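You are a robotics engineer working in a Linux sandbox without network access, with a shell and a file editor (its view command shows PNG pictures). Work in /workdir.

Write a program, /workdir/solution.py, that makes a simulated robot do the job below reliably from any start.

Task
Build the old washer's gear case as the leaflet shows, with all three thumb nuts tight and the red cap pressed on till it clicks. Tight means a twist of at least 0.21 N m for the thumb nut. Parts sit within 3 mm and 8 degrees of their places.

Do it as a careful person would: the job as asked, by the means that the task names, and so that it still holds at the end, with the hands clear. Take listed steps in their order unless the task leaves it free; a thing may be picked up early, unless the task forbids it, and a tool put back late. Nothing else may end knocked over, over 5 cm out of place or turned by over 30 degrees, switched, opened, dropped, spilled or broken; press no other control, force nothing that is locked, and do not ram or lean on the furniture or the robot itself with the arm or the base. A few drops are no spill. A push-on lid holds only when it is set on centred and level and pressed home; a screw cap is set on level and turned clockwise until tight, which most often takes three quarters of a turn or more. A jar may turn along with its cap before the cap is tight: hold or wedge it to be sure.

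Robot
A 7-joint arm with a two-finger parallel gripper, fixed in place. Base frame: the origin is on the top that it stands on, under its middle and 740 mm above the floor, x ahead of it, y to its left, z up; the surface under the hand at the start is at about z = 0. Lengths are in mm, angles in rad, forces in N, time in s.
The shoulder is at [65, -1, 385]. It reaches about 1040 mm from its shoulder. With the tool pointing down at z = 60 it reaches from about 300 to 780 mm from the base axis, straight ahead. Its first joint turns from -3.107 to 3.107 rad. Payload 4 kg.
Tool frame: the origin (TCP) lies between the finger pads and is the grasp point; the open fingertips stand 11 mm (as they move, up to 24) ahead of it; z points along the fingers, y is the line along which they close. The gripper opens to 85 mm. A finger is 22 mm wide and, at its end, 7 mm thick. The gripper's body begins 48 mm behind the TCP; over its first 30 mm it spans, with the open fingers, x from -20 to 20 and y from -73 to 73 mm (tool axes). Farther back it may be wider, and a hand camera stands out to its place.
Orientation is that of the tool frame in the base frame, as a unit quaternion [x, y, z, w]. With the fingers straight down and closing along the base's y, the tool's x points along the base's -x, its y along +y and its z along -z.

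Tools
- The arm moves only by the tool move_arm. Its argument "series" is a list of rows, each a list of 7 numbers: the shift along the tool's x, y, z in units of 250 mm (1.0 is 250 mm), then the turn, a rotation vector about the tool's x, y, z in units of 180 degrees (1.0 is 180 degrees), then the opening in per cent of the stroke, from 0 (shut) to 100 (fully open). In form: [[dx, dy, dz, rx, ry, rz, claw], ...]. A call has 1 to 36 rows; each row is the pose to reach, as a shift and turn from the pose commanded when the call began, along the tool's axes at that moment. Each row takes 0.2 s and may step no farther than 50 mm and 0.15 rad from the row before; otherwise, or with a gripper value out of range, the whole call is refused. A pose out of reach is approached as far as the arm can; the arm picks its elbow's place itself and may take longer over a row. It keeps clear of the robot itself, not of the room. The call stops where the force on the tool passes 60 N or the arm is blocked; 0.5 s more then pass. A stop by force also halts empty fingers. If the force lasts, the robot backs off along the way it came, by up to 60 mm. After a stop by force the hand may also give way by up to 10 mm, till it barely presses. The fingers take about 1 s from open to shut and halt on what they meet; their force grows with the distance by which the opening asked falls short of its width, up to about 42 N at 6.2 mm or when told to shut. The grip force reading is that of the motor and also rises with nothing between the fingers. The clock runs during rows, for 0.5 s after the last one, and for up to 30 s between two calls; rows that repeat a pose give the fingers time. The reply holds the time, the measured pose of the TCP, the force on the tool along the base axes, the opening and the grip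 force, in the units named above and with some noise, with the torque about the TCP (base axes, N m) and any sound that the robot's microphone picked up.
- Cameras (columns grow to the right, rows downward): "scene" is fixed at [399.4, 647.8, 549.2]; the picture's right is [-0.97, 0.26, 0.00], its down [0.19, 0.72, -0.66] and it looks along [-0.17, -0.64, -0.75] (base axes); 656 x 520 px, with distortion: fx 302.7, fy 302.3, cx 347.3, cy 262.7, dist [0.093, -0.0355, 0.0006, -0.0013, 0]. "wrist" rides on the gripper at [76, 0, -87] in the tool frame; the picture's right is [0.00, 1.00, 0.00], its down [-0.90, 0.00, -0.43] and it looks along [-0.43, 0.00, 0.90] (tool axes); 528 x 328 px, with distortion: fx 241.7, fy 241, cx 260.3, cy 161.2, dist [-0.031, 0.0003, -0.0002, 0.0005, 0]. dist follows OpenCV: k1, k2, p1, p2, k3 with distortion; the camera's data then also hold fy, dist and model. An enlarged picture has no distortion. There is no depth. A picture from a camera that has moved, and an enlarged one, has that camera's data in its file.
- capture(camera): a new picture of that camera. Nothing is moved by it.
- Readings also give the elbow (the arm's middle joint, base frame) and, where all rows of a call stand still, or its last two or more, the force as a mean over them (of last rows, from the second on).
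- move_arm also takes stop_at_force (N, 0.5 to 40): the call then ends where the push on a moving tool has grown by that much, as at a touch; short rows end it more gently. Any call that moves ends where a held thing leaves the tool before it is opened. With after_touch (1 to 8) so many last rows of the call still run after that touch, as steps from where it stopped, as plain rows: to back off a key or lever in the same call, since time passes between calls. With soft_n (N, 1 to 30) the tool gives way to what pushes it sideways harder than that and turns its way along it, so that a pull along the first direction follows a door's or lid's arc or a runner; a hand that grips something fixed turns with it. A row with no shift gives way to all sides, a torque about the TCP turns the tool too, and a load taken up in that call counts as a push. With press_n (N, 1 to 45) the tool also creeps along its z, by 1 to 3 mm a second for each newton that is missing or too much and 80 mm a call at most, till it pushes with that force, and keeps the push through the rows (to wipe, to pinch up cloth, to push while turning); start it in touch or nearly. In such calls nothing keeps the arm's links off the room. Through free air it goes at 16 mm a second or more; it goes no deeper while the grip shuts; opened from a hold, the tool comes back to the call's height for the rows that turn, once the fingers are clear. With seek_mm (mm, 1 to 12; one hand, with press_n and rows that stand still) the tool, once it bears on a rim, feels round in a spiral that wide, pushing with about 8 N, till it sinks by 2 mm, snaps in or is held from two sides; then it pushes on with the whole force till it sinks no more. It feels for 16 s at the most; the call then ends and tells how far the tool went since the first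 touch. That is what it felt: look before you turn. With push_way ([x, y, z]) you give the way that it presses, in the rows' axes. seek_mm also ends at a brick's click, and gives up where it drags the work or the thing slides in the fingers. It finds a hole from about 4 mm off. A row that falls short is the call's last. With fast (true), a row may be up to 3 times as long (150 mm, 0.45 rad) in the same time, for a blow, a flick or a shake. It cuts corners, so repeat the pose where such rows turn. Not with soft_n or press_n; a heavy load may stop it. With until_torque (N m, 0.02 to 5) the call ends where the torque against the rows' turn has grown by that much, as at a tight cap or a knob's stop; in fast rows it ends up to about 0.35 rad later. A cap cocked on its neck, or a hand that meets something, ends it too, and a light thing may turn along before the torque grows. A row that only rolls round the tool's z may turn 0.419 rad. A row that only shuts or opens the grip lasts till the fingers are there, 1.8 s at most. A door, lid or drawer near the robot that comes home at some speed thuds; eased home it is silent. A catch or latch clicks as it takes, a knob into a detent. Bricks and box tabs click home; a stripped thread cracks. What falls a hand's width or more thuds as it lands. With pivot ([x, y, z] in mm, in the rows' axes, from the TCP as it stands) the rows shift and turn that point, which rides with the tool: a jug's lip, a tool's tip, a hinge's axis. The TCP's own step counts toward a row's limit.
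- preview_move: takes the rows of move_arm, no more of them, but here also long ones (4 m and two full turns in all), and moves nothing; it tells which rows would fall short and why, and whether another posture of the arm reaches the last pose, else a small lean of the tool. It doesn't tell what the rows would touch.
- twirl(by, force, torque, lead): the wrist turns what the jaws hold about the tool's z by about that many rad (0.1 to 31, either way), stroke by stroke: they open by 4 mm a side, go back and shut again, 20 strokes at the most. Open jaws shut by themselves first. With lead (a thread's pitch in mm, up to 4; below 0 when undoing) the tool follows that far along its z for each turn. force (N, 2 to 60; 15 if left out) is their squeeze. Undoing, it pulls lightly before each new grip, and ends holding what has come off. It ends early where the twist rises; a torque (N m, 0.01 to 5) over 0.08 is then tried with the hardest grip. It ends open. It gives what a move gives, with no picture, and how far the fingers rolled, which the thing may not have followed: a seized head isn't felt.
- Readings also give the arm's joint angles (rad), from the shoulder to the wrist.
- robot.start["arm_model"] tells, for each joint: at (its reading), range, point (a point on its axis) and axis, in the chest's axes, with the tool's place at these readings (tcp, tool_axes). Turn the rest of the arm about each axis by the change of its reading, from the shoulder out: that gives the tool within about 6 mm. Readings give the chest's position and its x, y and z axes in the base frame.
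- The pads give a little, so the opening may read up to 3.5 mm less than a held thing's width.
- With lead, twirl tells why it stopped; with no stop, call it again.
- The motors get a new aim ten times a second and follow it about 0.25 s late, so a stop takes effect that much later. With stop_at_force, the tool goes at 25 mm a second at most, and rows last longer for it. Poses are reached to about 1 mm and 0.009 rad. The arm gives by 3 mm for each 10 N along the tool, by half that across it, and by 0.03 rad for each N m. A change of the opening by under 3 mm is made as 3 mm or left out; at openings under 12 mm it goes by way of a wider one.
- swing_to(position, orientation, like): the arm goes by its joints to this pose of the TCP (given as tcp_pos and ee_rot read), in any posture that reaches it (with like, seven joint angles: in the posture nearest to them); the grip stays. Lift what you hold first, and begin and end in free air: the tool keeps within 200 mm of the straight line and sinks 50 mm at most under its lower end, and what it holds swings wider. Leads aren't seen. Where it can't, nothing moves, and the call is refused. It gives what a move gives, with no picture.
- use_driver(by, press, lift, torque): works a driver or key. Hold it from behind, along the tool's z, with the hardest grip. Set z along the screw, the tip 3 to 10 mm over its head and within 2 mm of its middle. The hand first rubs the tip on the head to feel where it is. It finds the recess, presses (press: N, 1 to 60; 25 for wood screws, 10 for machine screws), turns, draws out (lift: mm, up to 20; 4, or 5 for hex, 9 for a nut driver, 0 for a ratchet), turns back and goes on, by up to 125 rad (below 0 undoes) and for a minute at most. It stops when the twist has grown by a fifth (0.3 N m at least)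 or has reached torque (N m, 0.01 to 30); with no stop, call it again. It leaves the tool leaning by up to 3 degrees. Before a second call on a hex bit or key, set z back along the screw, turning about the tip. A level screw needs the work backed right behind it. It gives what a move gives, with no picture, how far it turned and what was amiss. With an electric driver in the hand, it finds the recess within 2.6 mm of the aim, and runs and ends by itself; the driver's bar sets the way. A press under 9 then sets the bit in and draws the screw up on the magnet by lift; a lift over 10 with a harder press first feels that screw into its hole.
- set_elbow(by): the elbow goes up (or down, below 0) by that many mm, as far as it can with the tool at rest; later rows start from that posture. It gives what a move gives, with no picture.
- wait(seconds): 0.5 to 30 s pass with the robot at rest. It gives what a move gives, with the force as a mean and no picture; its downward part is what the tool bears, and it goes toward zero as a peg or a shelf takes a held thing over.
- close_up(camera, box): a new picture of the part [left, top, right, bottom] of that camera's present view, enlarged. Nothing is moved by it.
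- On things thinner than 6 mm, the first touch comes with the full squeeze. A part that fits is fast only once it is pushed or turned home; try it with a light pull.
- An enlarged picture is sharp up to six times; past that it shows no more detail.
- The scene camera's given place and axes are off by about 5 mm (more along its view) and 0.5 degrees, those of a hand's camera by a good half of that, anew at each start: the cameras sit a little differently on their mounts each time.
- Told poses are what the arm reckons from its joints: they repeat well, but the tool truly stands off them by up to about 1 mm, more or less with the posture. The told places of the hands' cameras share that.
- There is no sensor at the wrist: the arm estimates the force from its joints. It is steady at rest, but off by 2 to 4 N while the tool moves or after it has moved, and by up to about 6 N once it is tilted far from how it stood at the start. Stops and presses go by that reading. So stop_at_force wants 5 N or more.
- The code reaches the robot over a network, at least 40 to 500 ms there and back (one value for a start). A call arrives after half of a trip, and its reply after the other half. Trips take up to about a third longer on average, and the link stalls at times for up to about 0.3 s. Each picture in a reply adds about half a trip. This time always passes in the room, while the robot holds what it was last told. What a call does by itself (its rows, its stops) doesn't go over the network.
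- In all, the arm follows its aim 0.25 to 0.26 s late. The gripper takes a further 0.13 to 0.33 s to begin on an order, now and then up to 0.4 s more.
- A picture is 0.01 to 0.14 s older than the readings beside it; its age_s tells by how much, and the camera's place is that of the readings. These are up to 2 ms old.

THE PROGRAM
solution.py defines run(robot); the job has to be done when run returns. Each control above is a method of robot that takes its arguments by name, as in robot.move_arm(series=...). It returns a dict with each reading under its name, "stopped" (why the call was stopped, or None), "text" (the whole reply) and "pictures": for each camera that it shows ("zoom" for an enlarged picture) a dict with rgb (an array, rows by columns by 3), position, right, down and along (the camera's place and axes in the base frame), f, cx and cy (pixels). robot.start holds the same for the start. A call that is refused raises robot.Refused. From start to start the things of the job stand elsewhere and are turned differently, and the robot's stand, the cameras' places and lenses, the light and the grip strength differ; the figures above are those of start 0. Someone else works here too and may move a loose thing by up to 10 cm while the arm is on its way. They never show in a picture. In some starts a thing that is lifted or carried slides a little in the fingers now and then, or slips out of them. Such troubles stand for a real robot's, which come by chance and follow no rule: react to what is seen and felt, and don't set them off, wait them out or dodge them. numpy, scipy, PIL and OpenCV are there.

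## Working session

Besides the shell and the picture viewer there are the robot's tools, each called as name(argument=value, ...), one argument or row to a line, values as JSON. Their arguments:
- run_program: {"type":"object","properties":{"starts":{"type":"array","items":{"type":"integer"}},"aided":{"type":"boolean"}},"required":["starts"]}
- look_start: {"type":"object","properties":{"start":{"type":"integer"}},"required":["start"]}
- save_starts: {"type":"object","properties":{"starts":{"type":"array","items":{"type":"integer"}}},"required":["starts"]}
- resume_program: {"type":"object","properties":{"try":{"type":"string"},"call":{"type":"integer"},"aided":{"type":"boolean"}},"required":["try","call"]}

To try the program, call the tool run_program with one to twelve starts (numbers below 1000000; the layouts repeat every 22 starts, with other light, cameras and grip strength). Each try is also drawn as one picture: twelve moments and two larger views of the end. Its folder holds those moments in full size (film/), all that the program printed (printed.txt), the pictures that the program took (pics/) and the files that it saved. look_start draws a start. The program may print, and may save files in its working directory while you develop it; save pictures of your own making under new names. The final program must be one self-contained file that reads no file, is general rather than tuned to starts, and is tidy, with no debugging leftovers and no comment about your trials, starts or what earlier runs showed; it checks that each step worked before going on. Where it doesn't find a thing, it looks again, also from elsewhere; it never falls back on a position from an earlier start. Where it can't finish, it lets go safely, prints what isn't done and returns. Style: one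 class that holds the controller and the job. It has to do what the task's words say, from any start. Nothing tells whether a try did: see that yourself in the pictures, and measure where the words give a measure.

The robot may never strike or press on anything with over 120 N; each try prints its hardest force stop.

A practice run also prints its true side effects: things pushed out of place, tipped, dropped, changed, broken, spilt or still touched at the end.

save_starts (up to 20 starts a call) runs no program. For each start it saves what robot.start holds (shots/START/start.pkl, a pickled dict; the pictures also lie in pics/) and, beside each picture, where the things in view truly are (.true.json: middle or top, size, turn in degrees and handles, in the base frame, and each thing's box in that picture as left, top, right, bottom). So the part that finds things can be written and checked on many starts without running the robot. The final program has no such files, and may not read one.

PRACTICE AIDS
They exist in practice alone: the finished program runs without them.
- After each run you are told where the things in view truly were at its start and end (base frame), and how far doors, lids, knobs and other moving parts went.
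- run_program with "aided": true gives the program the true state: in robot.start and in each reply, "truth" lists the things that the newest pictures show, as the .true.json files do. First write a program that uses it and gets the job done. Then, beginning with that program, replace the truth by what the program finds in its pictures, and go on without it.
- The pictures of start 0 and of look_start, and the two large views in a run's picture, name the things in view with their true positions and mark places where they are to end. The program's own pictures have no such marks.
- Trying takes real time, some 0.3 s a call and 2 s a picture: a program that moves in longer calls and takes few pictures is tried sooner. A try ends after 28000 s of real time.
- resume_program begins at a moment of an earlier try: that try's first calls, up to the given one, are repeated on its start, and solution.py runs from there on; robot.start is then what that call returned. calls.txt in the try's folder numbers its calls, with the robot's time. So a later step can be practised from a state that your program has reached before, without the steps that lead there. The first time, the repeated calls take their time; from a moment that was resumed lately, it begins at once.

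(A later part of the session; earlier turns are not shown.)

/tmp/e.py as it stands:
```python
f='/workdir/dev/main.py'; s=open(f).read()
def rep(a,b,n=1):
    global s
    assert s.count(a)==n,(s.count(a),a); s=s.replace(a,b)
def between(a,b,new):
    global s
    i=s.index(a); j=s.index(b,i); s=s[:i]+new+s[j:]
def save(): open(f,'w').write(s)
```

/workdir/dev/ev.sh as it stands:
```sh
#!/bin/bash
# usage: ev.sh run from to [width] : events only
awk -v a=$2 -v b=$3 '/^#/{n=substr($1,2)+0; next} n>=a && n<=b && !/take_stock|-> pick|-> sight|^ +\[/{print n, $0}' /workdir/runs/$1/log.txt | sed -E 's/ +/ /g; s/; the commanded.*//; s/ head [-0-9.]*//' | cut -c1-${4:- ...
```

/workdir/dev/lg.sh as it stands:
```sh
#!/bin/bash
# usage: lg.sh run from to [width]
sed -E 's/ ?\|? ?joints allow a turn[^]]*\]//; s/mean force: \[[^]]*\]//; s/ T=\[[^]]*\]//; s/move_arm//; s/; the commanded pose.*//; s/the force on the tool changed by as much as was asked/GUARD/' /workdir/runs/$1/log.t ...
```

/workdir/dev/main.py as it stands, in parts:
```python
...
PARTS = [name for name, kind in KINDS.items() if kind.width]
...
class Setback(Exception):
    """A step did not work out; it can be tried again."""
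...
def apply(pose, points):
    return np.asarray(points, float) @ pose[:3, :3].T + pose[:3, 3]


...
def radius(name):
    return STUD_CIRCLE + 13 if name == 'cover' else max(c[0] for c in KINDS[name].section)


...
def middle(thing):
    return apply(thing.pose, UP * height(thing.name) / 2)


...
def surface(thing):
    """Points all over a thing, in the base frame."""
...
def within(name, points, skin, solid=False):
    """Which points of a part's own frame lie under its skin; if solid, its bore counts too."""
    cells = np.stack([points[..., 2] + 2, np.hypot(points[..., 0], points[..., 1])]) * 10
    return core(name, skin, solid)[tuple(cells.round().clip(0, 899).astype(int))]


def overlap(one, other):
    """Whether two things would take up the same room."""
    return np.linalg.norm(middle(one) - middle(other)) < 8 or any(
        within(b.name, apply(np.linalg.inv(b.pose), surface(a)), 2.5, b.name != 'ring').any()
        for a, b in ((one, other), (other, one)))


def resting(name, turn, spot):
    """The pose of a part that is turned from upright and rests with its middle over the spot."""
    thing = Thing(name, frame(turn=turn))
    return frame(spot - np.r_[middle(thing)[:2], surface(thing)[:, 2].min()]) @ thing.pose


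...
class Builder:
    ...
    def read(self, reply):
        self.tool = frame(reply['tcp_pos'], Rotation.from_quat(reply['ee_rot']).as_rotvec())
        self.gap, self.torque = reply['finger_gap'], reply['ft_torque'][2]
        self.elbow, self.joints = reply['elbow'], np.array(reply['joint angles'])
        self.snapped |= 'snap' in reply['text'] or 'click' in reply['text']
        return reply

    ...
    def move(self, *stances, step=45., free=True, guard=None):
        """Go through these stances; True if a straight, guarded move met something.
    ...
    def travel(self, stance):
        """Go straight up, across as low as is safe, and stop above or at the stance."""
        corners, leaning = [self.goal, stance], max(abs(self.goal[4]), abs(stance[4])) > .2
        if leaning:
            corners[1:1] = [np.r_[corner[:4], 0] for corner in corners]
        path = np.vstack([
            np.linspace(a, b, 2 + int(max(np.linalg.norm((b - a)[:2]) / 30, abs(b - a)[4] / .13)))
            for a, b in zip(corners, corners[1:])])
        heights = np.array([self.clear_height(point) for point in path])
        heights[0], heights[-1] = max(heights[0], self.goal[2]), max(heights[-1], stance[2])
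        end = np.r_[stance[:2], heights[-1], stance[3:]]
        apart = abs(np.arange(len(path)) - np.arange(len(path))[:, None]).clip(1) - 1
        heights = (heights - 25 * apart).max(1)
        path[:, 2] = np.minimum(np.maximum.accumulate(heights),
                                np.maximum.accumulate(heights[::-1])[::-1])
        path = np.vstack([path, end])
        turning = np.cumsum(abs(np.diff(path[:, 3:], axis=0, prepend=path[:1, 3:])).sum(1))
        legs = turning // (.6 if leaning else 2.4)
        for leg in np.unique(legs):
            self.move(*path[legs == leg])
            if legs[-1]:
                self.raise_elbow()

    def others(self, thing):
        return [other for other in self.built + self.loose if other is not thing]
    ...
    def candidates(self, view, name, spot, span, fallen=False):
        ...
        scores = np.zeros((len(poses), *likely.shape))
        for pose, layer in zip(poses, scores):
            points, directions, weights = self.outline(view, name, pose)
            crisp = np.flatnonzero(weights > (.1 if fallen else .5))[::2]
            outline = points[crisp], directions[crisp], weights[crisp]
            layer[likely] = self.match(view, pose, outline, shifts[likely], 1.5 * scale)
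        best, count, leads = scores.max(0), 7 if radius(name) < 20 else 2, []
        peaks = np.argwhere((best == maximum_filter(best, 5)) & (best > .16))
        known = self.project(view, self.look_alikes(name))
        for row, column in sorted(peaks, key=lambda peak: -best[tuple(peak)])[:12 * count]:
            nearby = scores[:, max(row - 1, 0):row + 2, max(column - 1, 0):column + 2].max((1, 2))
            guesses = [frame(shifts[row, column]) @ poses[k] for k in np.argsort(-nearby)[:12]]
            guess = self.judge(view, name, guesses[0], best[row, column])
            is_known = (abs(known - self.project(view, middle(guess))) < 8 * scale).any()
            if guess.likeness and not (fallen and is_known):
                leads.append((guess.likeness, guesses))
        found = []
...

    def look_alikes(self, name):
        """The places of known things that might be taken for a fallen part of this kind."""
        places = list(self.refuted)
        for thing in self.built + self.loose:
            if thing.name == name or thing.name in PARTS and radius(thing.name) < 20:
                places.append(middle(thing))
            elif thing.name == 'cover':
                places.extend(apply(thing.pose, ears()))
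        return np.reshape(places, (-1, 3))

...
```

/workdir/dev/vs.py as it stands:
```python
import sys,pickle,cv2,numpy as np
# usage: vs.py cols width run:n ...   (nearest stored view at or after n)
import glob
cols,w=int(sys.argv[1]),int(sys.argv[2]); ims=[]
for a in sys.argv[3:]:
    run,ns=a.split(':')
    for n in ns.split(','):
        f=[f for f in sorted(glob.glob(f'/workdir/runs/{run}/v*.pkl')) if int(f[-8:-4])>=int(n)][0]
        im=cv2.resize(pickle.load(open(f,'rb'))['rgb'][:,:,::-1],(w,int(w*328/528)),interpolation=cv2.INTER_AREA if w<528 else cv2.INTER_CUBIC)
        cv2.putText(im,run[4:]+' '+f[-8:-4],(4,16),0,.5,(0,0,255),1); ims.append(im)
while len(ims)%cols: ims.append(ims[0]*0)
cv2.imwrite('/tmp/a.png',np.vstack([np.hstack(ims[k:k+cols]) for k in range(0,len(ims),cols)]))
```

resume_program(
  try="029_start6612",
  call=404,
)

```text
start 6612: the program ran to its end; ended at 731 s after 9 calls; force stops 0; side effects: gear cover is still touched; picture: runs/031_start6612/film.png
truly, at the start (base frame, mm): thrust bearing middle [478.0, 472.0, 20.0], turned -180.0 degrees; thrust bearing middle [528.0, 472.0, 20.0], turned -180.0 degrees; flanged bush middle [485.0, 415.0, 26.0], turned -180.0 degrees; planet gear middle [215.0, 465.0, 21.0], turned -180.0 degrees; flanged bush middle [540.0, 415.0, 26.0], turned -180.0 degrees; planet gear middle [153.0, 465.0, 21.0], turned -180.0 degrees; flanged bush middle [595.0, 415.0, 26.0], turned -180.0 degrees; planet gear middle [91.0, 465.0, 21.0], turned -180.0 degrees; flanged bush middle [650.0, 415.0, 26.0], turned -180.0 degrees; planet gear middle [29.0, 465.0, 21.0], turned -180.0 degrees; sun gear shaft middle [485.0, 340.0, 51.0], turned -180.0 degrees; ring gear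 middle [615.0, 298.0, 27.0], turned -180.0 degrees; gear case cover middle [160.0, 303.0, 19.0], turned 180.0 degrees; shaft seal middle [25.0, 270.0, 20.0], turned -180.0 degrees; belt pulley middle [28.0, 345.0, 16.0], turned -180.0 degrees; thumb nut middle [585.0, 472.0, 16.0], turned -180.0 degrees
truly, at the end (base frame, mm): thrust bearing middle [351.0, 346.0, 53.0], turned -98.0 degrees; flanged bush middle [351.0, 377.0, 40.0], turned -180.0 degrees; planet gear middle [351.0, 377.0, 45.0], turned -180.0 degrees; planet gear middle [319.0, 346.0, 45.0], turned 180.0 degrees; planet gear middle [351.0, 314.0, 45.0], turned 180.0 degrees; flanged bush middle [382.0, 346.0, 40.0], turned 98.0 degrees; planet gear middle [383.0, 346.0, 45.0], turned 178.0 degrees; sun gear shaft middle [351.0, 346.0, 75.0], turned 179.0 degrees; ring gear middle [351.0, 346.0, 41.0], turned -135.0 degrees; gear case cover middle [363.0, 351.0, 339.0], turned -113.0 degrees; shaft seal middle [25.0, 270.0, 20.0], turned -180.0 degrees; belt pulley middle [28.0, 345.0, 16.0], turned -180.0 degrees; thumb nut middle [585.0, 472.0, 16.0], turned -180.0 degrees; thumb nut middle [635.0, 472.0, 16.0], turned -180.0 degrees; thumb nut middle [685.0, 472.0, 16.0], turned -180.0 degrees; shaft cap middle [490.0, 265.0, 16.0], turned -180.0 degrees
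The gear case is built: the thumb nuts are tight and the cap has clicked.
```

```bash
cd /workdir; sed -E "s/\{'position'[^}]*\}//; s/ T=\[[^]]*\]//" runs/031_start6612/log.txt | cut -c1-200
```

```text
J [0.28, 1.7, -2.0, 1.86, -1.56, -2.02, 3.06] [466.0, 100.0, 336.0] [[-0.0, -0.0, 0.0, -0.35], [-0.0, 0.0, 0.0, 0.61], [0.0, 0.0, 0.0, 0.18], [0.0, 0.0, 0.0, 0.0]]
#381 t=714 r=3 move_arm[5] untwist<_bld3  p=[320.5, 341.5, 303.8] F=[3.9, 2.3, -2.3] gap=37.6 gf=36.5 j7=3.06 out of reach, approached as far as the arm can: row 4 (row 4: joint 6, 7 at its end (1 is 
#382 t=716 r=3 swing_to[0] sw<untwist  p=[305.5, 383.7, 361.4] F=[1.9, 0.2, -3.4] gap=37.6 gf=37.4 j7=2.97 
  got [0.26, 1.28, -2.12, 1.68, -1.86, -1.89, 2.97] want [0.29, 1.31, -2.17, 1.68, -1.83, -1.94, 2.95] elbow [451.0, 90.0, 512.0]
#383 t=718 r=4 swing_to[0] sw<untwist  p=[340.1, 512.2, 360.5] F=[1.1, 0.6, -1.4] gap=37.6 gf=36.9 j7=2.72 
  got [0.38, 1.2, -1.89, 1.65, -1.52, -1.6, 2.72] want [0.37, 1.18, -1.86, 1.65, -1.55, -1.57, 2.72] elbow [427.0, 133.0, 543.0]
#384 t=720 r=4 swing_to[0] sw<untwist  p=[357.0, 627.1, 360.9] F=[0.7, 1.3, -0.9] gap=37.6 gf=36.8 j7=2.39 
  got [0.46, 1.1, -1.54, 1.63, -1.28, -1.13, 2.39] want [0.46, 1.08, -1.52, 1.63, -1.3, -1.11, 2.38] elbow [399.0, 153.0, 581.0]
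#385 t=723 r=4 swing_to[0] sw<untwist  p=[333.2, 702.9, 375.3] F=[2.4, -0.2, -1.1] gap=37.6 gf=37.0 j7=1.98 
  got [0.56, 0.92, -1.11, 1.62, -1.04, -0.57, 1.98] want [0.54, 0.97, -1.2, 1.62, -1.05, -0.64, 2.04] elbow [345.0, 170.0, 644.0]
#386 t=725 r=3 swing_to[0] sw<untwist  p=[280.3, 724.2, 387.6] F=[2.6, 0.7, -3.0] gap=37.6 gf=36.6 j7=1.63 
  got [0.63, 0.82, -0.88, 1.59, -0.71, -0.16, 1.63] want [0.63, 0.83, -0.9, 1.59, -0.79, -0.17, 1.71] elbow [310.0, 174.0, 675.0]
#387 t=727 r=4 swing_to[0] sw<untwist  p=[255.1, 671.9, 361.0] F=[3.3, 0.4, -2.5] gap=37.6 gf=37.1 j7=1.36 
  got [0.7, 0.68, -0.61, 1.56, -0.51, 0.3, 1.36] want [0.71, 0.68, -0.6, 1.56, -0.52, 0.3, 1.37] elbow [265.0, 165.0, 713.0]
#388 t=729 r=4 swing_to[0] sw<untwist  p=[295.8, 555.7, 360.9] F=[1.9, 0.7, -2.2] gap=37.6 gf=36.7 j7=1.03 
  got [0.78, 0.5, -0.32, 1.51, -0.26, 0.76, 1.03] want [0.8, 0.5, -0.31, 1.5, -0.27, 0.76, 1.03] elbow [207.0, 139.0, 754.0]
#389 t=731 r=4 swing_to[0] sw<untwist  p=[352.0, 355.8, 360.9] F=[0.6, 2.6, -2.1] gap=37.6 gf=37.1 j7=0.68 
  got [0.86, 0.4, -0.04, 1.51, 0.01, 1.24, 0.68] want [0.88, 0.4, -0.0, 1.5, -0.0, 1.24, 0.69] elbow [171.0, 119.0, 773.0]
  -> untwist None
J [0.86, 0.4, -0.04, 1.51, 0.01, 1.24, 0.68] [352.0, 355.8, 360.9, 1.57, 0.0] 37.6
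== end at call 389 t=731 real=33
```

```bash
cd /workdir; python - <<'E'
exec(open('/tmp/e.py').read())
rep("""            self.move(*path[legs == leg])
""","""            self.move(*path[legs == leg])
            if self.joints[5] < -.3 - abs(self.goal[4]):
                self.strained = True
                raise Setback('the wrist has turned over')
""")
save()
E
grep -n -e 'DD ' -e '== install' runs/029_start6608/log.txt | tail -5;  dev/ev.sh 029_start6608 0 2000 170 | grep -v -e 'fit ' | awk '/DD planet/{f=1} f' | head -60
```

```text
262:== install 7 planet at call 168 t=255 real=738
274:DD planet [288.0, 383.0, 137.0] 0.0
1045:== install 8 planet at call 569 t=1405 real=3141
2158:DD planet [100.0, 439.0, 160.0] -0.55
2196:== install 9 planet at call 1147 t=3123 real=6377
135 DD planet [239.0, 444.0, 152.0] 0.5
138 -> search None
140 -> locate planet 239,447,8 0.51 => planet 241,448,8 0.40
149 -> start_on True
151 -> slide_down False
154 -> put_on None
156 -> height_on 17.8396520977272
166 -> press True
168 -> height_on 0.5181302612955285
168 == install 7 planet at call 168 t=255 real=738
170 -> locate planet 153,464,8 0.54 => planet 153,465,8 0.44
176 DD planet [288.0, 383.0, 137.0] 0.0
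179 -> fallen 179 [288.0, 383.0, 8.0] planet 289,372,11 0.43 ax[-0.13, 0.17, 0.98]; planet 164,320,35 0.38 ax[-0.26, -0.51, -0.82]; planet 185,291,34 0.21 ax[-0.3, -0.54,
179 -> fallen 179 [350.0, 345.0, 33.0] planet 291,380,30 0.43 ax[-0.18, 0.09, 0.98]; planet 316,322,24 0.20 ax[0.68, -0.71, -0.18]; planet 329,299,41 0.16 ax[-0.25, -0.91
179 -> fallen 179 [350.0, 345.0, 66.0] planet 291,379,29 0.43 ax[-0.17, 0.09, 0.98]; planet 312,368,122 0.19 ax[-0.32, -0.17, -0.93]; planet 329,342,79 0.16 ax[-0.81, -0.
182 -> locate planet 171,329,55 0.38 ax[-0.26, -0.51, -0.82] => planet 162,331,55 0.35 ax[-0.26, -0.39, -0.88]
182 -> search None
185 -> locate planet 162,331,55 0.35 ax[-0.26, -0.39, -0.88] => planet 161,332,56 0.32 ax[-0.26, -0.39, -0.88]
189 !! pick: Setback the fingers closed on nothing
193 -> fallen 193 [157.0, 327.0, 8.0] planet 160,317,36 0.45 ax[0.03, -0.38, -0.93]; planet 289,378,36 0.50 ax[0.45, -0.11, -0.89]; planet 138,353,36 0.23 ax[-0.15, -0.19
193 -> fallen 193 [350.0, 345.0, 33.0] planet 288,379,38 0.50 ax[0.45, -0.11, -0.89]; planet 302,338,30 0.22 ax[0.2, 0.46, 0.86]; planet 306,325,54 0.22 ax[-0.09, 0.06, -
193 -> fallen 193 [350.0, 345.0, 66.0] planet 293,377,22 0.46 ax[-0.22, 0.1, 0.97]; planet 304,327,57 0.21 ax[0.43, -0.46, -0.77]; planet 271,356,130 0.20 ax[-0.08, 0.11,
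196 -> locate planet 160,324,56 0.45 ax[0.03, -0.38, -0.93] => None
199 -> locate planet 138,354,37 0.23 ax[-0.15, -0.19, -0.97] => None
202 -> locate planet 296,342,45 0.23 ax[0.2, 0.46, 0.86] => None
204 -> fallen 204 [157.0, 327.0, 8.0] planet 162,318,35 0.30 ax[-0.11, 0.19, -0.98]; planet 182,354,35 0.18 ax[0.37, -0.39, -0.84]; planet 129,320,33 0.19 ax[-0.68, 0.29,
204 -> fallen 204 [350.0, 345.0, 33.0] 
204 -> fallen 204 [350.0, 345.0, 66.0] 
207 -> locate planet 168,321,55 0.30 ax[-0.11, 0.19, -0.98] => planet 162,331,55 0.36 ax[-0.25, -0.42, -0.87]
210 -> locate planet 149,288,35 0.19 ax[-0.25, -0.43, -0.87] => None
213 -> locate planet 131,321,37 0.19 ax[-0.68, 0.29, -0.68] => None
215 -> fallen 215 [350.0, 345.0, 8.0] planet 290,380,9 0.34; planet 374,328,23 0.19 ax[0.62, -0.63, 0.46]; planet 314,320,34 0.18 ax[-0.06, -0.04, -1.0]; planet 425,361,3
215 -> fallen 215 [350.0, 345.0, 33.0] planet 291,378,23 0.48 ax[-0.15, 0.13, 0.98]; planet 292,378,22 0.48 ax[-0.22, 0.1, 0.97]; planet 347,391,48 0.22 ax[-0.25, -0.49, 
215 -> fallen 215 [350.0, 345.0, 66.0] planet 288,370,46 0.27 ax[-0.11, 0.47, 0.88]; planet 292,378,27 0.48 ax[-0.22, 0.14, 0.97]; planet 306,340,89 0.17 ax[0.22, -0.43, 
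218 -> locate planet 343,391,62 0.22 ax[-0.25, -0.49, 0.83] => None
221 -> locate planet 361,332,68 0.19 ax[-0.84, -0.53, -0.11] => None
224 -> locate planet 332,327,81 0.18 ax[0.93, -0.03, -0.37] => None
226 -> fallen 226 [108.0, 355.0, 8.0] planet 159,318,35 0.51 ax[0.17, -0.44, -0.88]; planet 136,290,33 0.20 ax[0.51, -0.58, -0.64]; planet 174,352,33 0.20 ax[0.7, 0.06, -
229 -> locate planet 156,326,55 0.51 ax[0.17, -0.44, -0.88] => planet 160,330,55 0.29 ax[0.21, -0.44, -0.88]
232 -> locate planet 135,356,39 0.23 ax[-0.04, -0.25, -0.97] => None
235 -> locate planet 136,292,36 0.20 ax[0.51, -0.58, -0.64] => None
237 -> fallen 237 [358.0, 358.0, 8.0] planet 288,374,12 0.44 ax[-0.18, 0.18, 0.97]; planet 477,336,35 0.21 ax[0.29, 0.46, -0.84]; planet 329,316,33 0.17 ax[-0.66, -0.33, 
237 -> fallen 237 [350.0, 345.0, 33.0] planet 291,378,24 0.46 ax[-0.19, 0.13, 0.97]; planet 329,385,31 0.22 ax[-0.01, -0.1, -1.0]; planet 319,318,29 0.17 ax[0.58, -0.71, 
237 -> fallen 237 [350.0, 345.0, 66.0] planet 291,378,25 0.46 ax[-0.19, 0.13, 0.97]; planet 335,393,71 0.21 ax[0.63, -0.16, 0.76]; planet 345,341,88 0.17 ax[-0.99, -0.12,
240 -> locate planet 191,359,39 0.25 ax[0.11, -0.55, -0.83] => None
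243 -> locate planet 330,388,46 0.24 ax[-0.0, -0.09, -1.0] => None
246 -> locate planet 367,295,39 0.21 ax[0.26, -0.87, 0.41] => None
248 -> fallen 248 [609.0, 362.0, 8.0] planet 494,337,35 0.24 ax[-0.39, 0.41, -0.82]
248 -> search None
251 -> locate planet 162,331,55 0.36 ax[-0.25, -0.42, -0.87] => planet 160,332,55 0.36 ax[-0.21, -0.4, -0.89]
254 !! pick: Setback the fingers closed on nothing
258 -> fallen 258 [158.0, 326.0, 8.0] planet 160,318,36 0.50 ax[0.03, -0.38, -0.92]; planet 289,379,36 0.44 ax[0.45, -0.15, -0.88]; planet 182,353,36 0.24 ax[0.22, -0.21,
258 -> fallen 258 [350.0, 345.0, 33.0] planet 286,380,43 0.51 ax[0.45, -0.11, -0.89]; planet 304,338,25 0.22 ax[0.22, 0.45, 0.87]; planet 304,327,58 0.20 ax[0.42, -0.42, 
258 -> fallen 258 [350.0, 345.0, 66.0] planet 293,377,22 0.42 ax[-0.23, 0.1, 0.97]; planet 269,380,78 0.26 ax[-0.12, 0.2, 0.97]; planet 299,332,68 0.18 ax[0.36, -0.65, -0
261 -> locate planet 160,324,56 0.50 ax[0.03, -0.38, -0.92] => None
264 -> locate planet 182,354,40 0.24 ax[0.22, -0.21, -0.95] => None
267 -> locate planet 304,328,49 0.22 ax[-0.15, 0.13, -0.98] => None
269 -> fallen 269 [158.0, 326.0, 8.0] planet 163,318,35 0.28 ax[-0.11, 0.18, -0.98]; planet 131,336,24 0.25 ax[-0.43, -0.86, 0.28]; planet 204,322,34 0.18 ax[-0.08, -0.06
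269 -> fallen 269 [350.0, 345.0, 33.0] 
269 -> fallen 269 [350.0, 345.0, 66.0] 
```

```bash
cd /workdir; export OMP_NUM_THREADS=1 OPENBLAS_NUM_THREADS=1; cat dev/t25.py | head -50; cat dev/t26.py; python dev/vs.py 2 528 029_start6601:649,654; dev/ev.sh 029_start6601 648 662
```

```text
# dataset of close looks at fallen candidates
import sys; sys.path.insert(0,'/workdir/dev')
from t19 import *
def unplain(x):
    if isinstance(x, tuple) and x and isinstance(x[0], str) and x[0]=='#T': return Thing(*x[1:])
    if isinstance(x, list): return [unplain(y) for y in x]
    return x
def thing_of(name,pos,ax,lk=1):
    ax=np.array(ax,float); ax=ax/np.linalg.norm(ax); c=np.cross(UP,ax); n=np.linalg.norm(c)
    turn=(c/n if n>1e-9 else np.array([1.,0,0]))*np.arccos(ax[2]); return Thing(name,frame(pos,turn),lk)
def locs(runs):
    for d in sorted(sum([glob.glob(f'/workdir/runs/{r}_start*') for r in runs],[])):
        run=d.split('/')[-1]; ns=[]; inst=0
        try: L=open(d+'/log.txt').read().split('\n')
        except: continue
        for l in L:
            if l.startswith('== install'): inst=int(l.split()[2])
            if l.startswith('#'):
                ns=ns+[int(l.split()[0][1:])] if 'look<locate' in l else []
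            m=re.match(r'  -> locate (\w+) (\S+) (\S+)(?: ax(\[.*?\]))? => (.*)',l)
            if m and ns: yield dict(run=run,ns=ns,inst=inst,thing=thing_of(m[1],np.array(eval(m[2]),float),eval(m[4] or '[0,0,1.]'),float(m[3])),old=m[5],lying=bool(m[4]))
def setup(e,n):
    b,v,p=lv(e['run'],n); st=pickle.load(open(f"/workdir/runs/{e['run']}/state{e['inst']:02d}.pk",'rb'))[2]
    b.floor=st['floor']; b.built=unplain(st['built']); b.loose=[t for t in unplain(st['loose']) if t.name!=e['thing'].name]
    b.mat=st.get('mat'); b.mat_size=st.get('mat_size'); b.refuted=[]
    return b,v,p
if __name__=='__main__':
    E=[e for e in locs(['019','020','025','027','028']) if e['lying']]
    print(len(E)); out=[]
    for e in E:
        b,v,p=setup(e,e['ns'][0]); g=-(v.hues-b.cast)[...,:2].mean(2); m=(g>.1)
        border=np.r_[m[0],m[-1],m[:,0],m[:,-1]].mean(); e['green']=m.mean(); e['thumb']=cv2.resize(p['rgb'][:,:,::-1],(158,98),interpolation=cv2.INTER_AREA)
    pickle.dump([{**e,'thing':tuple(e['thing'])} for e in E],open('/workdir/dev/lying.pk','wb'))
    for k in range(0,len(E),150):
        ims=[]
        for i,e in enumerate(E[k:k+150]):
            im=e['thumb'].copy(); cv2.putText(im,f"{k+i} {e['thing'].name[:2]}{'' if e['old']=='None' else '+'}",(2,12),0,.45,(0,0,255),1); ims.append(im)
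        while len(ims)%12: ims.append(ims[0]*0)
        cv2.imwrite(f'/tmp/m{k//150}.png',np.vstack([np.hstack(ims[j:j+12]) for j in range(0,len(ims),12)]))
# re-run recognise on labelled close looks
import sys; sys.path.insert(0,'/workdir/dev')
from t25 import *
from multiprocessing import Pool
cv2.setNumThreads(1)
E=pickle.load(open('/workdir/dev/lying.pk','rb'))
TRUE=[3,10,12,24,25,28,34,40,50,51,58,86,88,89,90,93,96,99,106,115,117,118,126,132,135,136,137,138,140,144,145,146,152,155,157,158,160,161,162,163,192,194,195,198,203,205,208,214,215,227,234,250,252,254,346,351,407,429,430]
FALSE=[0,7,14,18,69,74,82,130,183,185,197,202,211,216,222,224,225,229,231,232,233,239,241,245,249,255,257,258,259,261,262,264,267,271,272,276,277,278,284,287,291,298,301,302,303,308,313,317,318,326,334,342,347,350,354,357,365,367,369,374,380,383,386,396,404,413,416,420,423]
def job(i):
    e=E[i]; e['thing']=Thing(*e['thing']); res=[]; tints=[]; t0=time.time()
    for n in e['ns']:
        b,v,p=setup(e,n); t=b.recognise(v,e['thing']); res.append(t); tints.append('(%d,%d)'%tuple(np.round(np.ravel(b.tint(v,t.name,t.pose))*9.49)) if t else '')
        if len(res)==1 or (t and (not res[0] or t.likeness>res[0].likeness+.15)):
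            im=overlay(b,v,p['rgb'],t.name,t.pose,1) if t else p['rgb'][:,:,::-1].copy()
    txt=f"{i}{e['thing'].name[:2]} "+'/'.join(f'{t.likeness:.2f}'[1:]+k if t else '-' for t,k in zip(res,tints))
    im=cv2.resize(im,(237,147),interpolation=cv2.INTER_AREA); cv2.putText(im,txt,(2,14),0,.5,(0,255,255),1)
    return txt,im,time.time()-t0
if __name__=='__main__':
    sets={'T':TRUE,'F':FALSE}
    for k in sys.argv[1:]:
        R=Pool(2).map(job,sets.get(k) or eval(k),1); print(k,'; '.join(r[0] for r in R),'| mean s',np.mean([r[2] for r in R]).round(1))
        ims=[r[1] for r in R]
        while len(ims)%8: ims.append(ims[0]*0)
        cv2.imwrite(f'/tmp/r{k[0] if k in sets else "X"}.png',np.vstack([np.hstack(ims[j:j+8]) for j in range(0,len(ims),8)]))
649 fit recognise nut [637.69, 471.64, -3.56] axis [0.0, 0.0] score 0.41 tint [0.98, 0.02] d=[-1.2, -3.9, -11.2]
649 -> locate nut 639,475,8 0.68 => nut 639,475,24 0.47 ax[-0.03, -0.0, -1.0]
650 !! pick: Setback a pose was out of reach
652 REFUSED swing_to it found no way there; nothing moved {'position': [356.0, 430.0, 361.0], 'like': [-0.225, 0.67, -0.745, 1.58, 0.496, 1.089, 2.496], 'orientation': [0.7071067811865477, 0
652 -> untwist None
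654 fit recognise nut [639.25, 476.04, 25.78] axis [-0.03, -0.003] score 0.47 tint [0.9, 0.0] d=[0.7, 0.7, 1.7]
654 -> locate nut 639,475,24 0.47 ax[-0.03, -0.0, -1.0] => nut 639,475,24 0.45 ax[-0.02, 0.0, -1.0]
```

View /tmp/a.png

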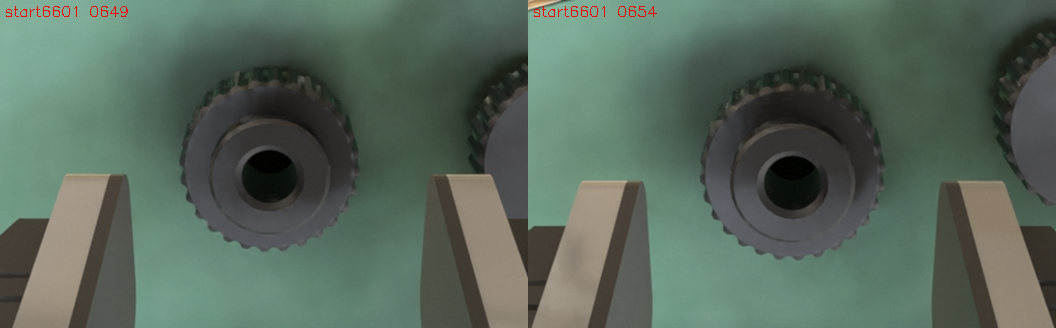

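```bash
cd /workdir; python - <<'E'
exec(open('/tmp/e.py').read())
rep("""            if thing.name == name or thing.name in PARTS and radius(thing.name) < 20:
                places.append(middle(thing))
            elif thing.name == 'cover':
""","""            if thing.name in PARTS and thing.name != 'ring':
                places.append(middle(thing))
            if thing.name == 'cover':
""")
rep("""    def look_alikes(self, name):
        \"\"\"The places of known things that might be taken for a fallen part of this kind.\"\"\"""","""    def look_alikes(self):
        \"\"\"The places of known things that might be taken for a fallen part.\"\"\"""")
rep("self.look_alikes(name)","self.look_alikes()")
between("def overlap(one, other):","def resting(",'''def overlap(one, other):
    """Whether two things would take up the same room; one that is seen well may sit on a peg."""
    solid = one.likeness < .42 or other.name not in ('pin', 'post', 'stud')
    return solid and np.linalg.norm(middle(one) - middle(other)) < 8 or any(
        within(b.name, apply(np.linalg.inv(b.pose), surface(a)), 2.5,
               solid and b.name != 'ring').any() for a, b in ((one, other), (other, one)))


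''')
save()
E
grep -n -e 'DD ' -e '== install' runs/029_start6601/log.txt | head -12;  dev/ev.sh 029_start6601 0 2000 150 | grep -v -e 'fit ' | awk '/DD bush/{f=1} f' | head -70
```

```text
26:== install 1 bearing at call 20 t=39 real=81
71:== install 2 bush at call 50 t=87 real=223
100:== install 3 bush at call 67 t=113 real=301
129:== install 4 bush at call 84 t=139 real=379
141:DD bush [447.0, 373.0, 150.0] 0.0
499:== install 5 bush at call 324 t=713 real=1619
528:== install 6 planet at call 341 t=740 real=1701
576:== install 7 planet at call 373 t=780 real=1879
607:== install 8 planet at call 392 t=808 real=1977
655:== install 9 planet at call 423 t=848 real=2161
669:DD planet [129.0, 428.0, 142.0] -0.55
703:== install 10 sun at call 452 t=891 real=2294
92 DD bush [447.0, 373.0, 150.0] 0.0
95 -> search None
97 -> locate bush 447,373,8 0.67 => bush 447,374,8 0.74
101 !! sight: Setback stopped in row 5: the held thing left the tool
101 !! put_on: Setback stopped in row 5: the held thing left the tool
104 -> fallen 104 [440.0, 372.0, 8.0] bush 453,355,18 0.40 ax[-0.3, -0.95, -0.09]; bush 452,347,10 0.26 ax[-0.07, 0.2, 0.98]; bush 441,332,18 0.16 ax[
104 -> fallen 104 [350.0, 345.0, 33.0] bush 451,359,55 0.16 ax[-1.0, 0.04, 0.05]
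104 -> fallen 104 [350.0, 345.0, 66.0] bush 367,365,97 0.22 ax[-0.22, 0.67, -0.71]; bush 367,362,82 0.21 ax[0.69, -0.17, -0.71]; bush 453,373,101 0.17
106 -> locate bush 453,355,18 0.40 ax[-0.3, -0.95, -0.09] => bush 453,354,19 0.56 ax[-0.3, -0.95, -0.12]
106 -> search None
108 -> locate bush 453,354,19 0.56 ax[-0.3, -0.95, -0.12] => bush 453,354,19 0.56 ax[-0.3, -0.95, -0.12]
114 !! pick: Setback the fingers met something beside it
121 -> locate bush 453,354,19 0.56 ax[-0.3, -0.95, -0.12] => bush 453,354,19 0.57 ax[-0.3, -0.95, -0.12]
127 !! pick: Setback the fingers met something beside it
134 -> locate bush 453,354,19 0.57 ax[-0.3, -0.95, -0.12] => bush 453,354,19 0.56 ax[-0.3, -0.95, -0.12]
140 !! pick: Setback it had to be drawn to where there is more room
143 -> fallen 143 [448.0, 337.0, 8.0] bush 454,352,18 0.39 ax[-0.31, -0.95, -0.08]; bush 452,350,44 0.24 ax[-0.05, -0.2, -0.98]; bush 441,330,20 0.16 
143 -> fallen 143 [350.0, 345.0, 33.0] bush 450,341,65 0.16 ax[-0.95, 0.31, -0.08]
143 -> fallen 143 [350.0, 345.0, 66.0] bush 450,341,64 0.17 ax[-0.95, 0.31, -0.07]
145 -> locate bush 454,352,18 0.39 ax[-0.31, -0.95, -0.08] => bush 453,352,19 0.58 ax[-0.3, -0.95, -0.12]
145 -> search None
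147 -> locate bush 453,352,19 0.58 ax[-0.3, -0.95, -0.12] => bush 453,352,19 0.56 ax[-0.3, -0.95, -0.12]
152 !! pick: Setback the fingers met something beside it
157 -> locate bush 453,352,19 0.56 ax[-0.3, -0.95, -0.12] => bush 453,352,19 0.56 ax[-0.3, -0.95, -0.12]
160 !! pick: Setback the fingers met something beside it
164 -> locate bush 453,352,19 0.56 ax[-0.3, -0.95, -0.12] => bush 453,352,19 0.58 ax[-0.3, -0.95, -0.11]
170 !! pick: Setback it had to be drawn to where there is more room
173 -> fallen 173 [447.0, 335.0, 8.0] bush 456,343,18 0.46 ax[-0.34, -0.94, -0.09]; bush 453,335,10 0.28 ax[0.03, 0.21, 0.98]; bush 481,336,19 0.18 ax
173 -> fallen 173 [350.0, 345.0, 33.0] 
173 -> fallen 173 [350.0, 345.0, 66.0] 
175 -> locate bush 456,343,18 0.46 ax[-0.34, -0.94, -0.09] => bush 456,343,19 0.57 ax[-0.33, -0.94, -0.11]
175 -> search None
177 -> locate bush 456,343,19 0.57 ax[-0.33, -0.94, -0.11] => bush 456,343,19 0.56 ax[-0.33, -0.94, -0.11]
180 !! pick: Setback the fingers met something beside it
184 -> locate bush 456,343,19 0.56 ax[-0.33, -0.94, -0.11] => bush 456,343,19 0.56 ax[-0.33, -0.94, -0.11]
189 !! pick: Setback the fingers met something beside it
194 -> locate bush 456,343,19 0.56 ax[-0.33, -0.94, -0.11] => bush 456,343,19 0.57 ax[-0.33, -0.94, -0.11]
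200 !! pick: Setback it had to be drawn to where there is more room
203 -> fallen 203 [450.0, 326.0, 8.0] bush 456,343,18 0.43 ax[-0.34, -0.94, -0.09]; bush 455,341,44 0.28 ax[-0.04, 0.04, -1.0]; bush 454,341,43 0.19 a
203 -> fallen 203 [350.0, 345.0, 33.0] 
203 -> fallen 203 [350.0, 345.0, 66.0] 
205 -> locate bush 456,343,18 0.43 ax[-0.34, -0.94, -0.09] => bush 456,343,19 0.57 ax[-0.33, -0.94, -0.12]
205 -> search None
207 -> locate bush 456,343,19 0.57 ax[-0.33, -0.94, -0.12] => bush 456,343,19 0.57 ax[-0.33, -0.94, -0.11]
209 !! pick: Setback the fingers met something beside it
212 -> locate bush 456,343,19 0.57 ax[-0.33, -0.94, -0.11] => bush 456,343,19 0.55 ax[-0.33, -0.94, -0.1]
215 !! pick: Setback the fingers met something beside it
219 -> locate bush 456,343,19 0.55 ax[-0.33, -0.94, -0.1] => bush 456,343,19 0.55 ax[-0.33, -0.94, -0.11]
225 !! pick: Setback it had to be drawn to where there is more room
228 -> fallen 228 [450.0, 326.0, 8.0] bush 456,343,17 0.41 ax[-0.33, -0.94, -0.08]; bush 455,341,44 0.31 ax[-0.04, -0.17, -0.98]; bush 456,343,17 0.41
228 -> fallen 228 [350.0, 345.0, 33.0] 
228 -> fallen 228 [350.0, 345.0, 66.0] bush 370,357,88 0.26 ax[0.68, -0.11, -0.72]
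230 -> locate bush 456,343,18 0.41 ax[-0.33, -0.94, -0.08] => bush 456,343,19 0.57 ax[-0.32, -0.94, -0.11]
230 -> search None
232 -> locate bush 456,343,19 0.57 ax[-0.32, -0.94, -0.11] => bush 456,343,19 0.57 ax[-0.32, -0.94, -0.11]
235 !! pick: Setback the fingers met something beside it
239 -> locate bush 456,343,19 0.57 ax[-0.32, -0.94, -0.11] => bush 456,343,19 0.56 ax[-0.32, -0.94, -0.11]
244 !! pick: Setback the fingers met something beside it
249 -> locate bush 456,343,19 0.56 ax[-0.32, -0.94, -0.11] => bush 456,343,19 0.55 ax[-0.32, -0.94, -0.11]
255 !! pick: Setback it had to be drawn to where there is more room
258 -> fallen 258 [450.0, 326.0, 8.0] bush 463,336,18 0.43 ax[-0.61, -0.78, -0.1]; bush 459,335,44 0.19 ax[0.14, 0.04, -0.99]; bush 449,331,17 0.19 ax
258 -> fallen 258 [350.0, 345.0, 33.0] 
258 -> fallen 258 [350.0, 345.0, 66.0] 
260 -> locate bush 463,336,19 0.43 ax[-0.61, -0.78, -0.1] => bush 463,335,19 0.56 ax[-0.62, -0.78, -0.12]
260 -> search None
262 -> locate bush 463,335,19 0.56 ax[-0.62, -0.78, -0.12] => bush 463,335,19 0.53 ax[-0.61, -0.78, -0.11]
266 !! pick: Setback the fingers met something beside it
271 -> locate bush 463,335,19 0.53 ax[-0.61, -0.78, -0.11] => bush 463,335,19 0.55 ax[-0.61, -0.78, -0.12]
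273 !! pick: Setback the fingers met something beside it
276 -> locate bush 463,335,19 0.55 ax[-0.61, -0.78, -0.12] => bush 463,335,19 0.55 ax[-0.61, -0.78, -0.12]
```

```bash
cd /workdir; export OMP_NUM_THREADS=1 OPENBLAS_NUM_THREADS=1; python dev/vs.py 3 440 029_start6601:104,108,143,203,260,276; dev/lg.sh 029_start6601 109 142 130 | grep -v -e 'fit ' -e locate -e set_elbow; dev/lg.sh 029_start6601 195 201 130 | grep -v -e 'fit ' -e locate -e set_elbow
```

```text
#109 t=194 r=5 [3] travel<pick  p=[448.0, 336.7, 129.1] F=[-2.1, -0.9, 1.6] gap=25.6 gf=0.0 j7=0.59 
#110 t=199 r=7 [22] travel<pick  p=[443.9, 324.4, 129.1] F=[-1.5, -0.9, 0.9] gap=25.6 gf=0.1 j7=-1.52 
#111 t=201 r=3 [7] travel<pick  p=[442.5, 322.0, 131.0] F=[-0.9, 0.8, 2.1] gap=25.6 gf=0.1 j7=-1.87 
#112 t=203 r=4 [5] travel<pick  p=[443.9, 321.1, 136.3] F=[-0.6, -1.3, 1.0] gap=25.6 gf=0.1 j7=-1.02 
#114 t=213 r=11 [21] pick<_pick {'stop_at_force': 10} p=[443.4, 321.6, 47.8] F=[-2.9, -1.0, 4.2] gap=22.8 gf=0.4 j7=-2.60 stopped 
  !! pick: Setback the fingers met something beside it
#115 t=214 r=5 [2] withdraw<regroup  p=[443.2, 321.4, 135.6] F=[-0.7, 0.6, -1.4] gap=22.8 gf=0.0 j7=-2.64 
#122 t=231 r=6 [3] travel<pick  p=[448.3, 336.8, 128.6] F=[-1.7, -0.1, 1.5] gap=22.8 gf=0.0 j7=0.62 
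#123 t=236 r=7 [22] travel<pick  p=[444.1, 325.1, 129.0] F=[-3.4, -1.1, 2.1] gap=22.8 gf=0.0 j7=-1.49 
#124 t=239 r=3 [7] travel<pick  p=[443.4, 322.5, 131.2] F=[-0.7, -0.3, 1.3] gap=22.8 gf=0.0 j7=-1.83 
#125 t=241 r=4 [5] travel<pick  p=[443.4, 321.7, 136.0] F=[-0.5, -0.2, 1.6] gap=22.8 gf=0.0 j7=-1.05 
#127 t=251 r=11 [21] pick<_pick {'stop_at_force': 10} p=[442.7, 321.5, 48.0] F=[-2.1, -0.9, 2.5] gap=22.8 gf=0.1 j7=-2.57 stopped 
  !! pick: Setback the fingers met something beside it
#128 t=252 r=4 [2] withdraw<regroup  p=[443.3, 320.9, 136.5] F=[0.4, 0.1, 0.0] gap=22.8 gf=0.0 j7=-2.61 
#135 t=269 r=6 [10] travel<poise  p=[451.8, 350.1, 128.7] F=[-1.6, -2.0, 0.3] gap=25.9 gf=0.2 j7=1.30 
#136 t=270 r=2 [1] grip<poise  p=[451.7, 350.1, 128.7] F=[-1.6, -2.0, 0.4] gap=0.0 gf=34.7 j7=1.30 
#137 t=271 r=2 [2] poise<drag  p=[452.2, 349.8, 58.8] F=[-2.4, -1.0, -0.4] gap=0.0 gf=34.4 j7=1.26 
#138 t=273 r=7 [5] drag<pick {'stop_at_force': 7} p=[452.9, 350.4, 51.7] F=[-2.8, -0.8, 1.8] gap=0.0 gf=33.7 j7=1.25 stopped in ro
#139 t=274 r=5 [1] drag<pick  p=[452.1, 350.8, 51.3] F=[-3.2, 0.5, 5.2] gap=0.0 gf=32.4 j7=1.25 
#140 t=276 r=12 [6] drag<pick {'stop_at_force': 15} p=[460.2, 370.6, 48.8] F=[-1.7, 0.2, 2.9] gap=0.0 gf=34.3 j7=1.26 
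  !! pick: Setback it had to be drawn to where there is more room
#141 t=277 r=4 [2] withdraw<regroup  p=[460.4, 368.9, 128.6] F=[-0.2, -2.3, -0.9] gap=0.0 gf=34.9 j7=1.31 
#142 t=280 r=4 [13] travel<overview  p=[448.6, 358.0, 293.0] F=[-0.6, -1.3, 0.4] gap=85.2 gf=0.1 j7=0.61 
#195 t=423 r=7 [15] travel<poise  p=[454.5, 338.8, 129.1] F=[-1.1, -0.3, 0.9] gap=26.4 gf=0.1 j7=-0.67 
#196 t=424 r=2 [1] grip<poise  p=[454.4, 338.7, 128.9] F=[-1.2, -0.3, 0.9] gap=0.0 gf=34.6 j7=-0.67 
#197 t=425 r=2 [2] poise<drag  p=[453.7, 338.1, 58.1] F=[-1.7, -0.2, 0.8] gap=0.0 gf=34.5 j7=-0.66 
#198 t=428 r=9 [5] drag<pick {'stop_at_force': 7} p=[455.2, 339.9, 51.5] F=[-1.7, -0.1, 3.3] gap=0.0 gf=34.7 j7=-0.66 stopped in r
#199 t=428 r=6 [1] drag<pick  p=[455.2, 340.5, 51.1] F=[-2.0, 1.2, 6.3] gap=0.0 gf=34.3 j7=-0.66 
#200 t=430 r=12 [6] drag<pick {'stop_at_force': 15} p=[454.5, 316.3, 47.7] F=[-2.1, -0.2, 1.1] gap=0.0 gf=34.6 j7=-0.63 
  !! pick: Setback it had to be drawn to where there is more room
#201 t=431 r=2 [2] withdraw<regroup  p=[454.1, 316.2, 128.1] F=[-0.4, -0.9, 0.3] gap=0.0 gf=34.2 j7=-0.63 
```

View /tmp/a.png

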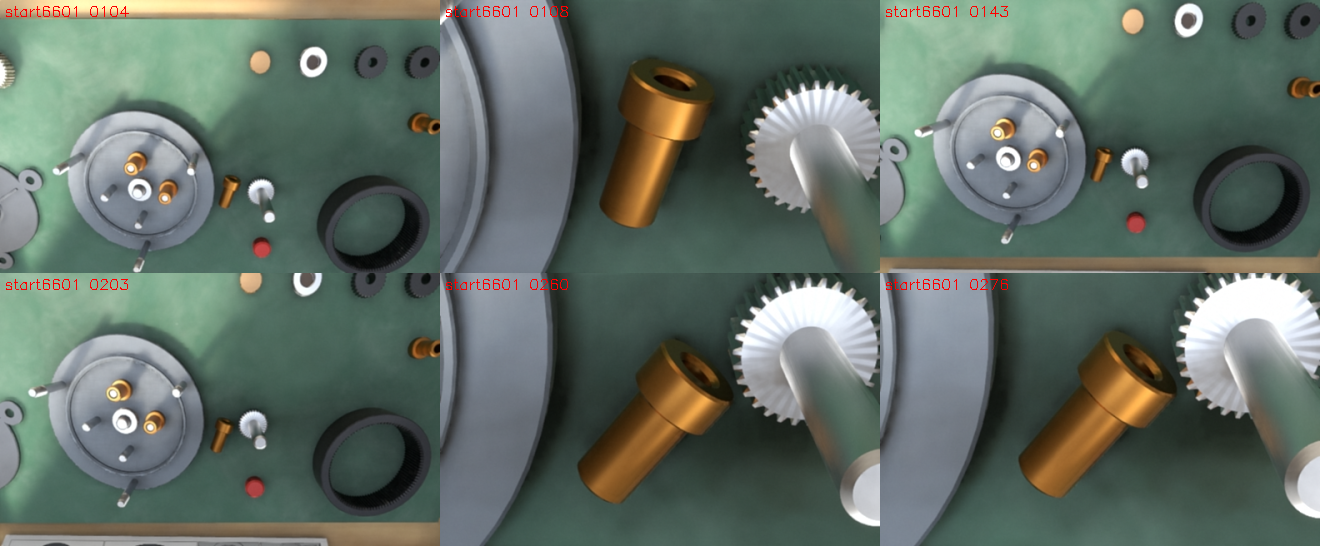

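```bash
cd /workdir; dev/ev.sh 029_start6610 0 2000 150 | grep -v -e 'fit ' -e fallen | awk '/DD ring/{f=1} f' | head -24; echo;  dev/ev.sh 029_start6614 0 2000 150 | grep -v -e 'fit ' -e fallen | awk '/DD cap/{f=1} f' | head -50
```

```text
350 DD ring [394.0, 335.0, 193.0] 0
355 -> locate ring 430,335,44 0.54 ax[0.34, -0.52, 0.78] => ring 429,334,44 0.37 ax[0.34, -0.52, 0.78]
355 -> search None
357 -> locate ring 429,334,44 0.37 ax[0.34, -0.52, 0.78] => ring 429,334,44 0.37 ax[0.34, -0.52, 0.78]
357 !! pick: Setback the place is out of reach
359 -> locate ring 429,334,44 0.37 ax[0.34, -0.52, 0.78] => ring 429,334,44 0.36 ax[0.34, -0.52, 0.78]
359 !! pick: Setback the place is out of reach
361 -> locate ring 429,334,44 0.36 ax[0.34, -0.52, 0.78] => ring 429,334,44 0.36 ax[0.34, -0.52, 0.78]
367 !! pick: Setback it had to be drawn to where there is more room
372 -> locate ring 428,324,34 0.47 ax[0.4, -0.22, 0.89] => ring 427,324,34 0.34 ax[0.4, -0.22, 0.89]
372 -> search None
374 -> locate ring 427,324,34 0.34 ax[0.4, -0.22, 0.89] => ring 427,324,34 0.38 ax[0.4, -0.22, 0.89]
387 -> start_on True
388 -> slide_down True
391 -> put_on None
393 -> height_on 0.811035959251857
393 == install 13 cover at call 393 t=597 real=2205
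395 -> locate cover 162,314,8 0.51 => cover 160,315,8 0.66
404 -> start_on True
405 -> slide_down True
408 -> put_on None
410 -> height_on 0.10537512252980719
410 == install 14 nut at call 410 t=623 real=2306
412 -> locate nut 586,472,8 0.80 => nut 585,472,8 0.45

852 DD cap [412.0, 311.0, 160.0] -0.55
855 -> search None
858 -> locate cap 415,203,8 0.29 => None
858 !! pick: Setback it is no longer where it was
860 -> search None
863 -> locate cap 414,195,8 0.49 => cap 415,205,19 0.32 ax[-0.03, -1.0, -0.04]
868 !! pick: Setback the fingers closed on nothing
882 !! search: Setback it was not found
882 !! pick: Setback it was not found
886 -> height_on None
888 -> search None
891 -> locate cap 415,194,8 0.47 => cap 415,205,19 0.32 ax[-0.01, -1.0, -0.04]
897 !! pick: Setback the fingers closed on nothing
903 -> search None
906 -> locate cap 415,189,8 0.44 => cap 414,194,26 0.33 ax[0.21, -0.44, -0.87]
912 !! pick: Setback it had to be drawn to where there is more room
915 -> search None
918 -> locate cap 413,188,8 0.45 => cap 408,196,19 0.31 ax[0.63, -0.78, -0.04]
947 -> locate cap 494,381,13 1.00 ax[-0.51, 0.49, 0.71] => cap 495,384,18 0.34 ax[-0.64, 0.7, 0.3]
965 -> locate cap 491,413,10 1.00 ax[-0.15, 0.25, 0.96] => cap 491,410,8 0.75
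974 -> start_on True
978 -> put_on None
980 -> height_on 2.0265925684488053
988 -> press True
990 -> height_on 0.7182991298885213
991 == end at call 991 t=1752 real=6749
```

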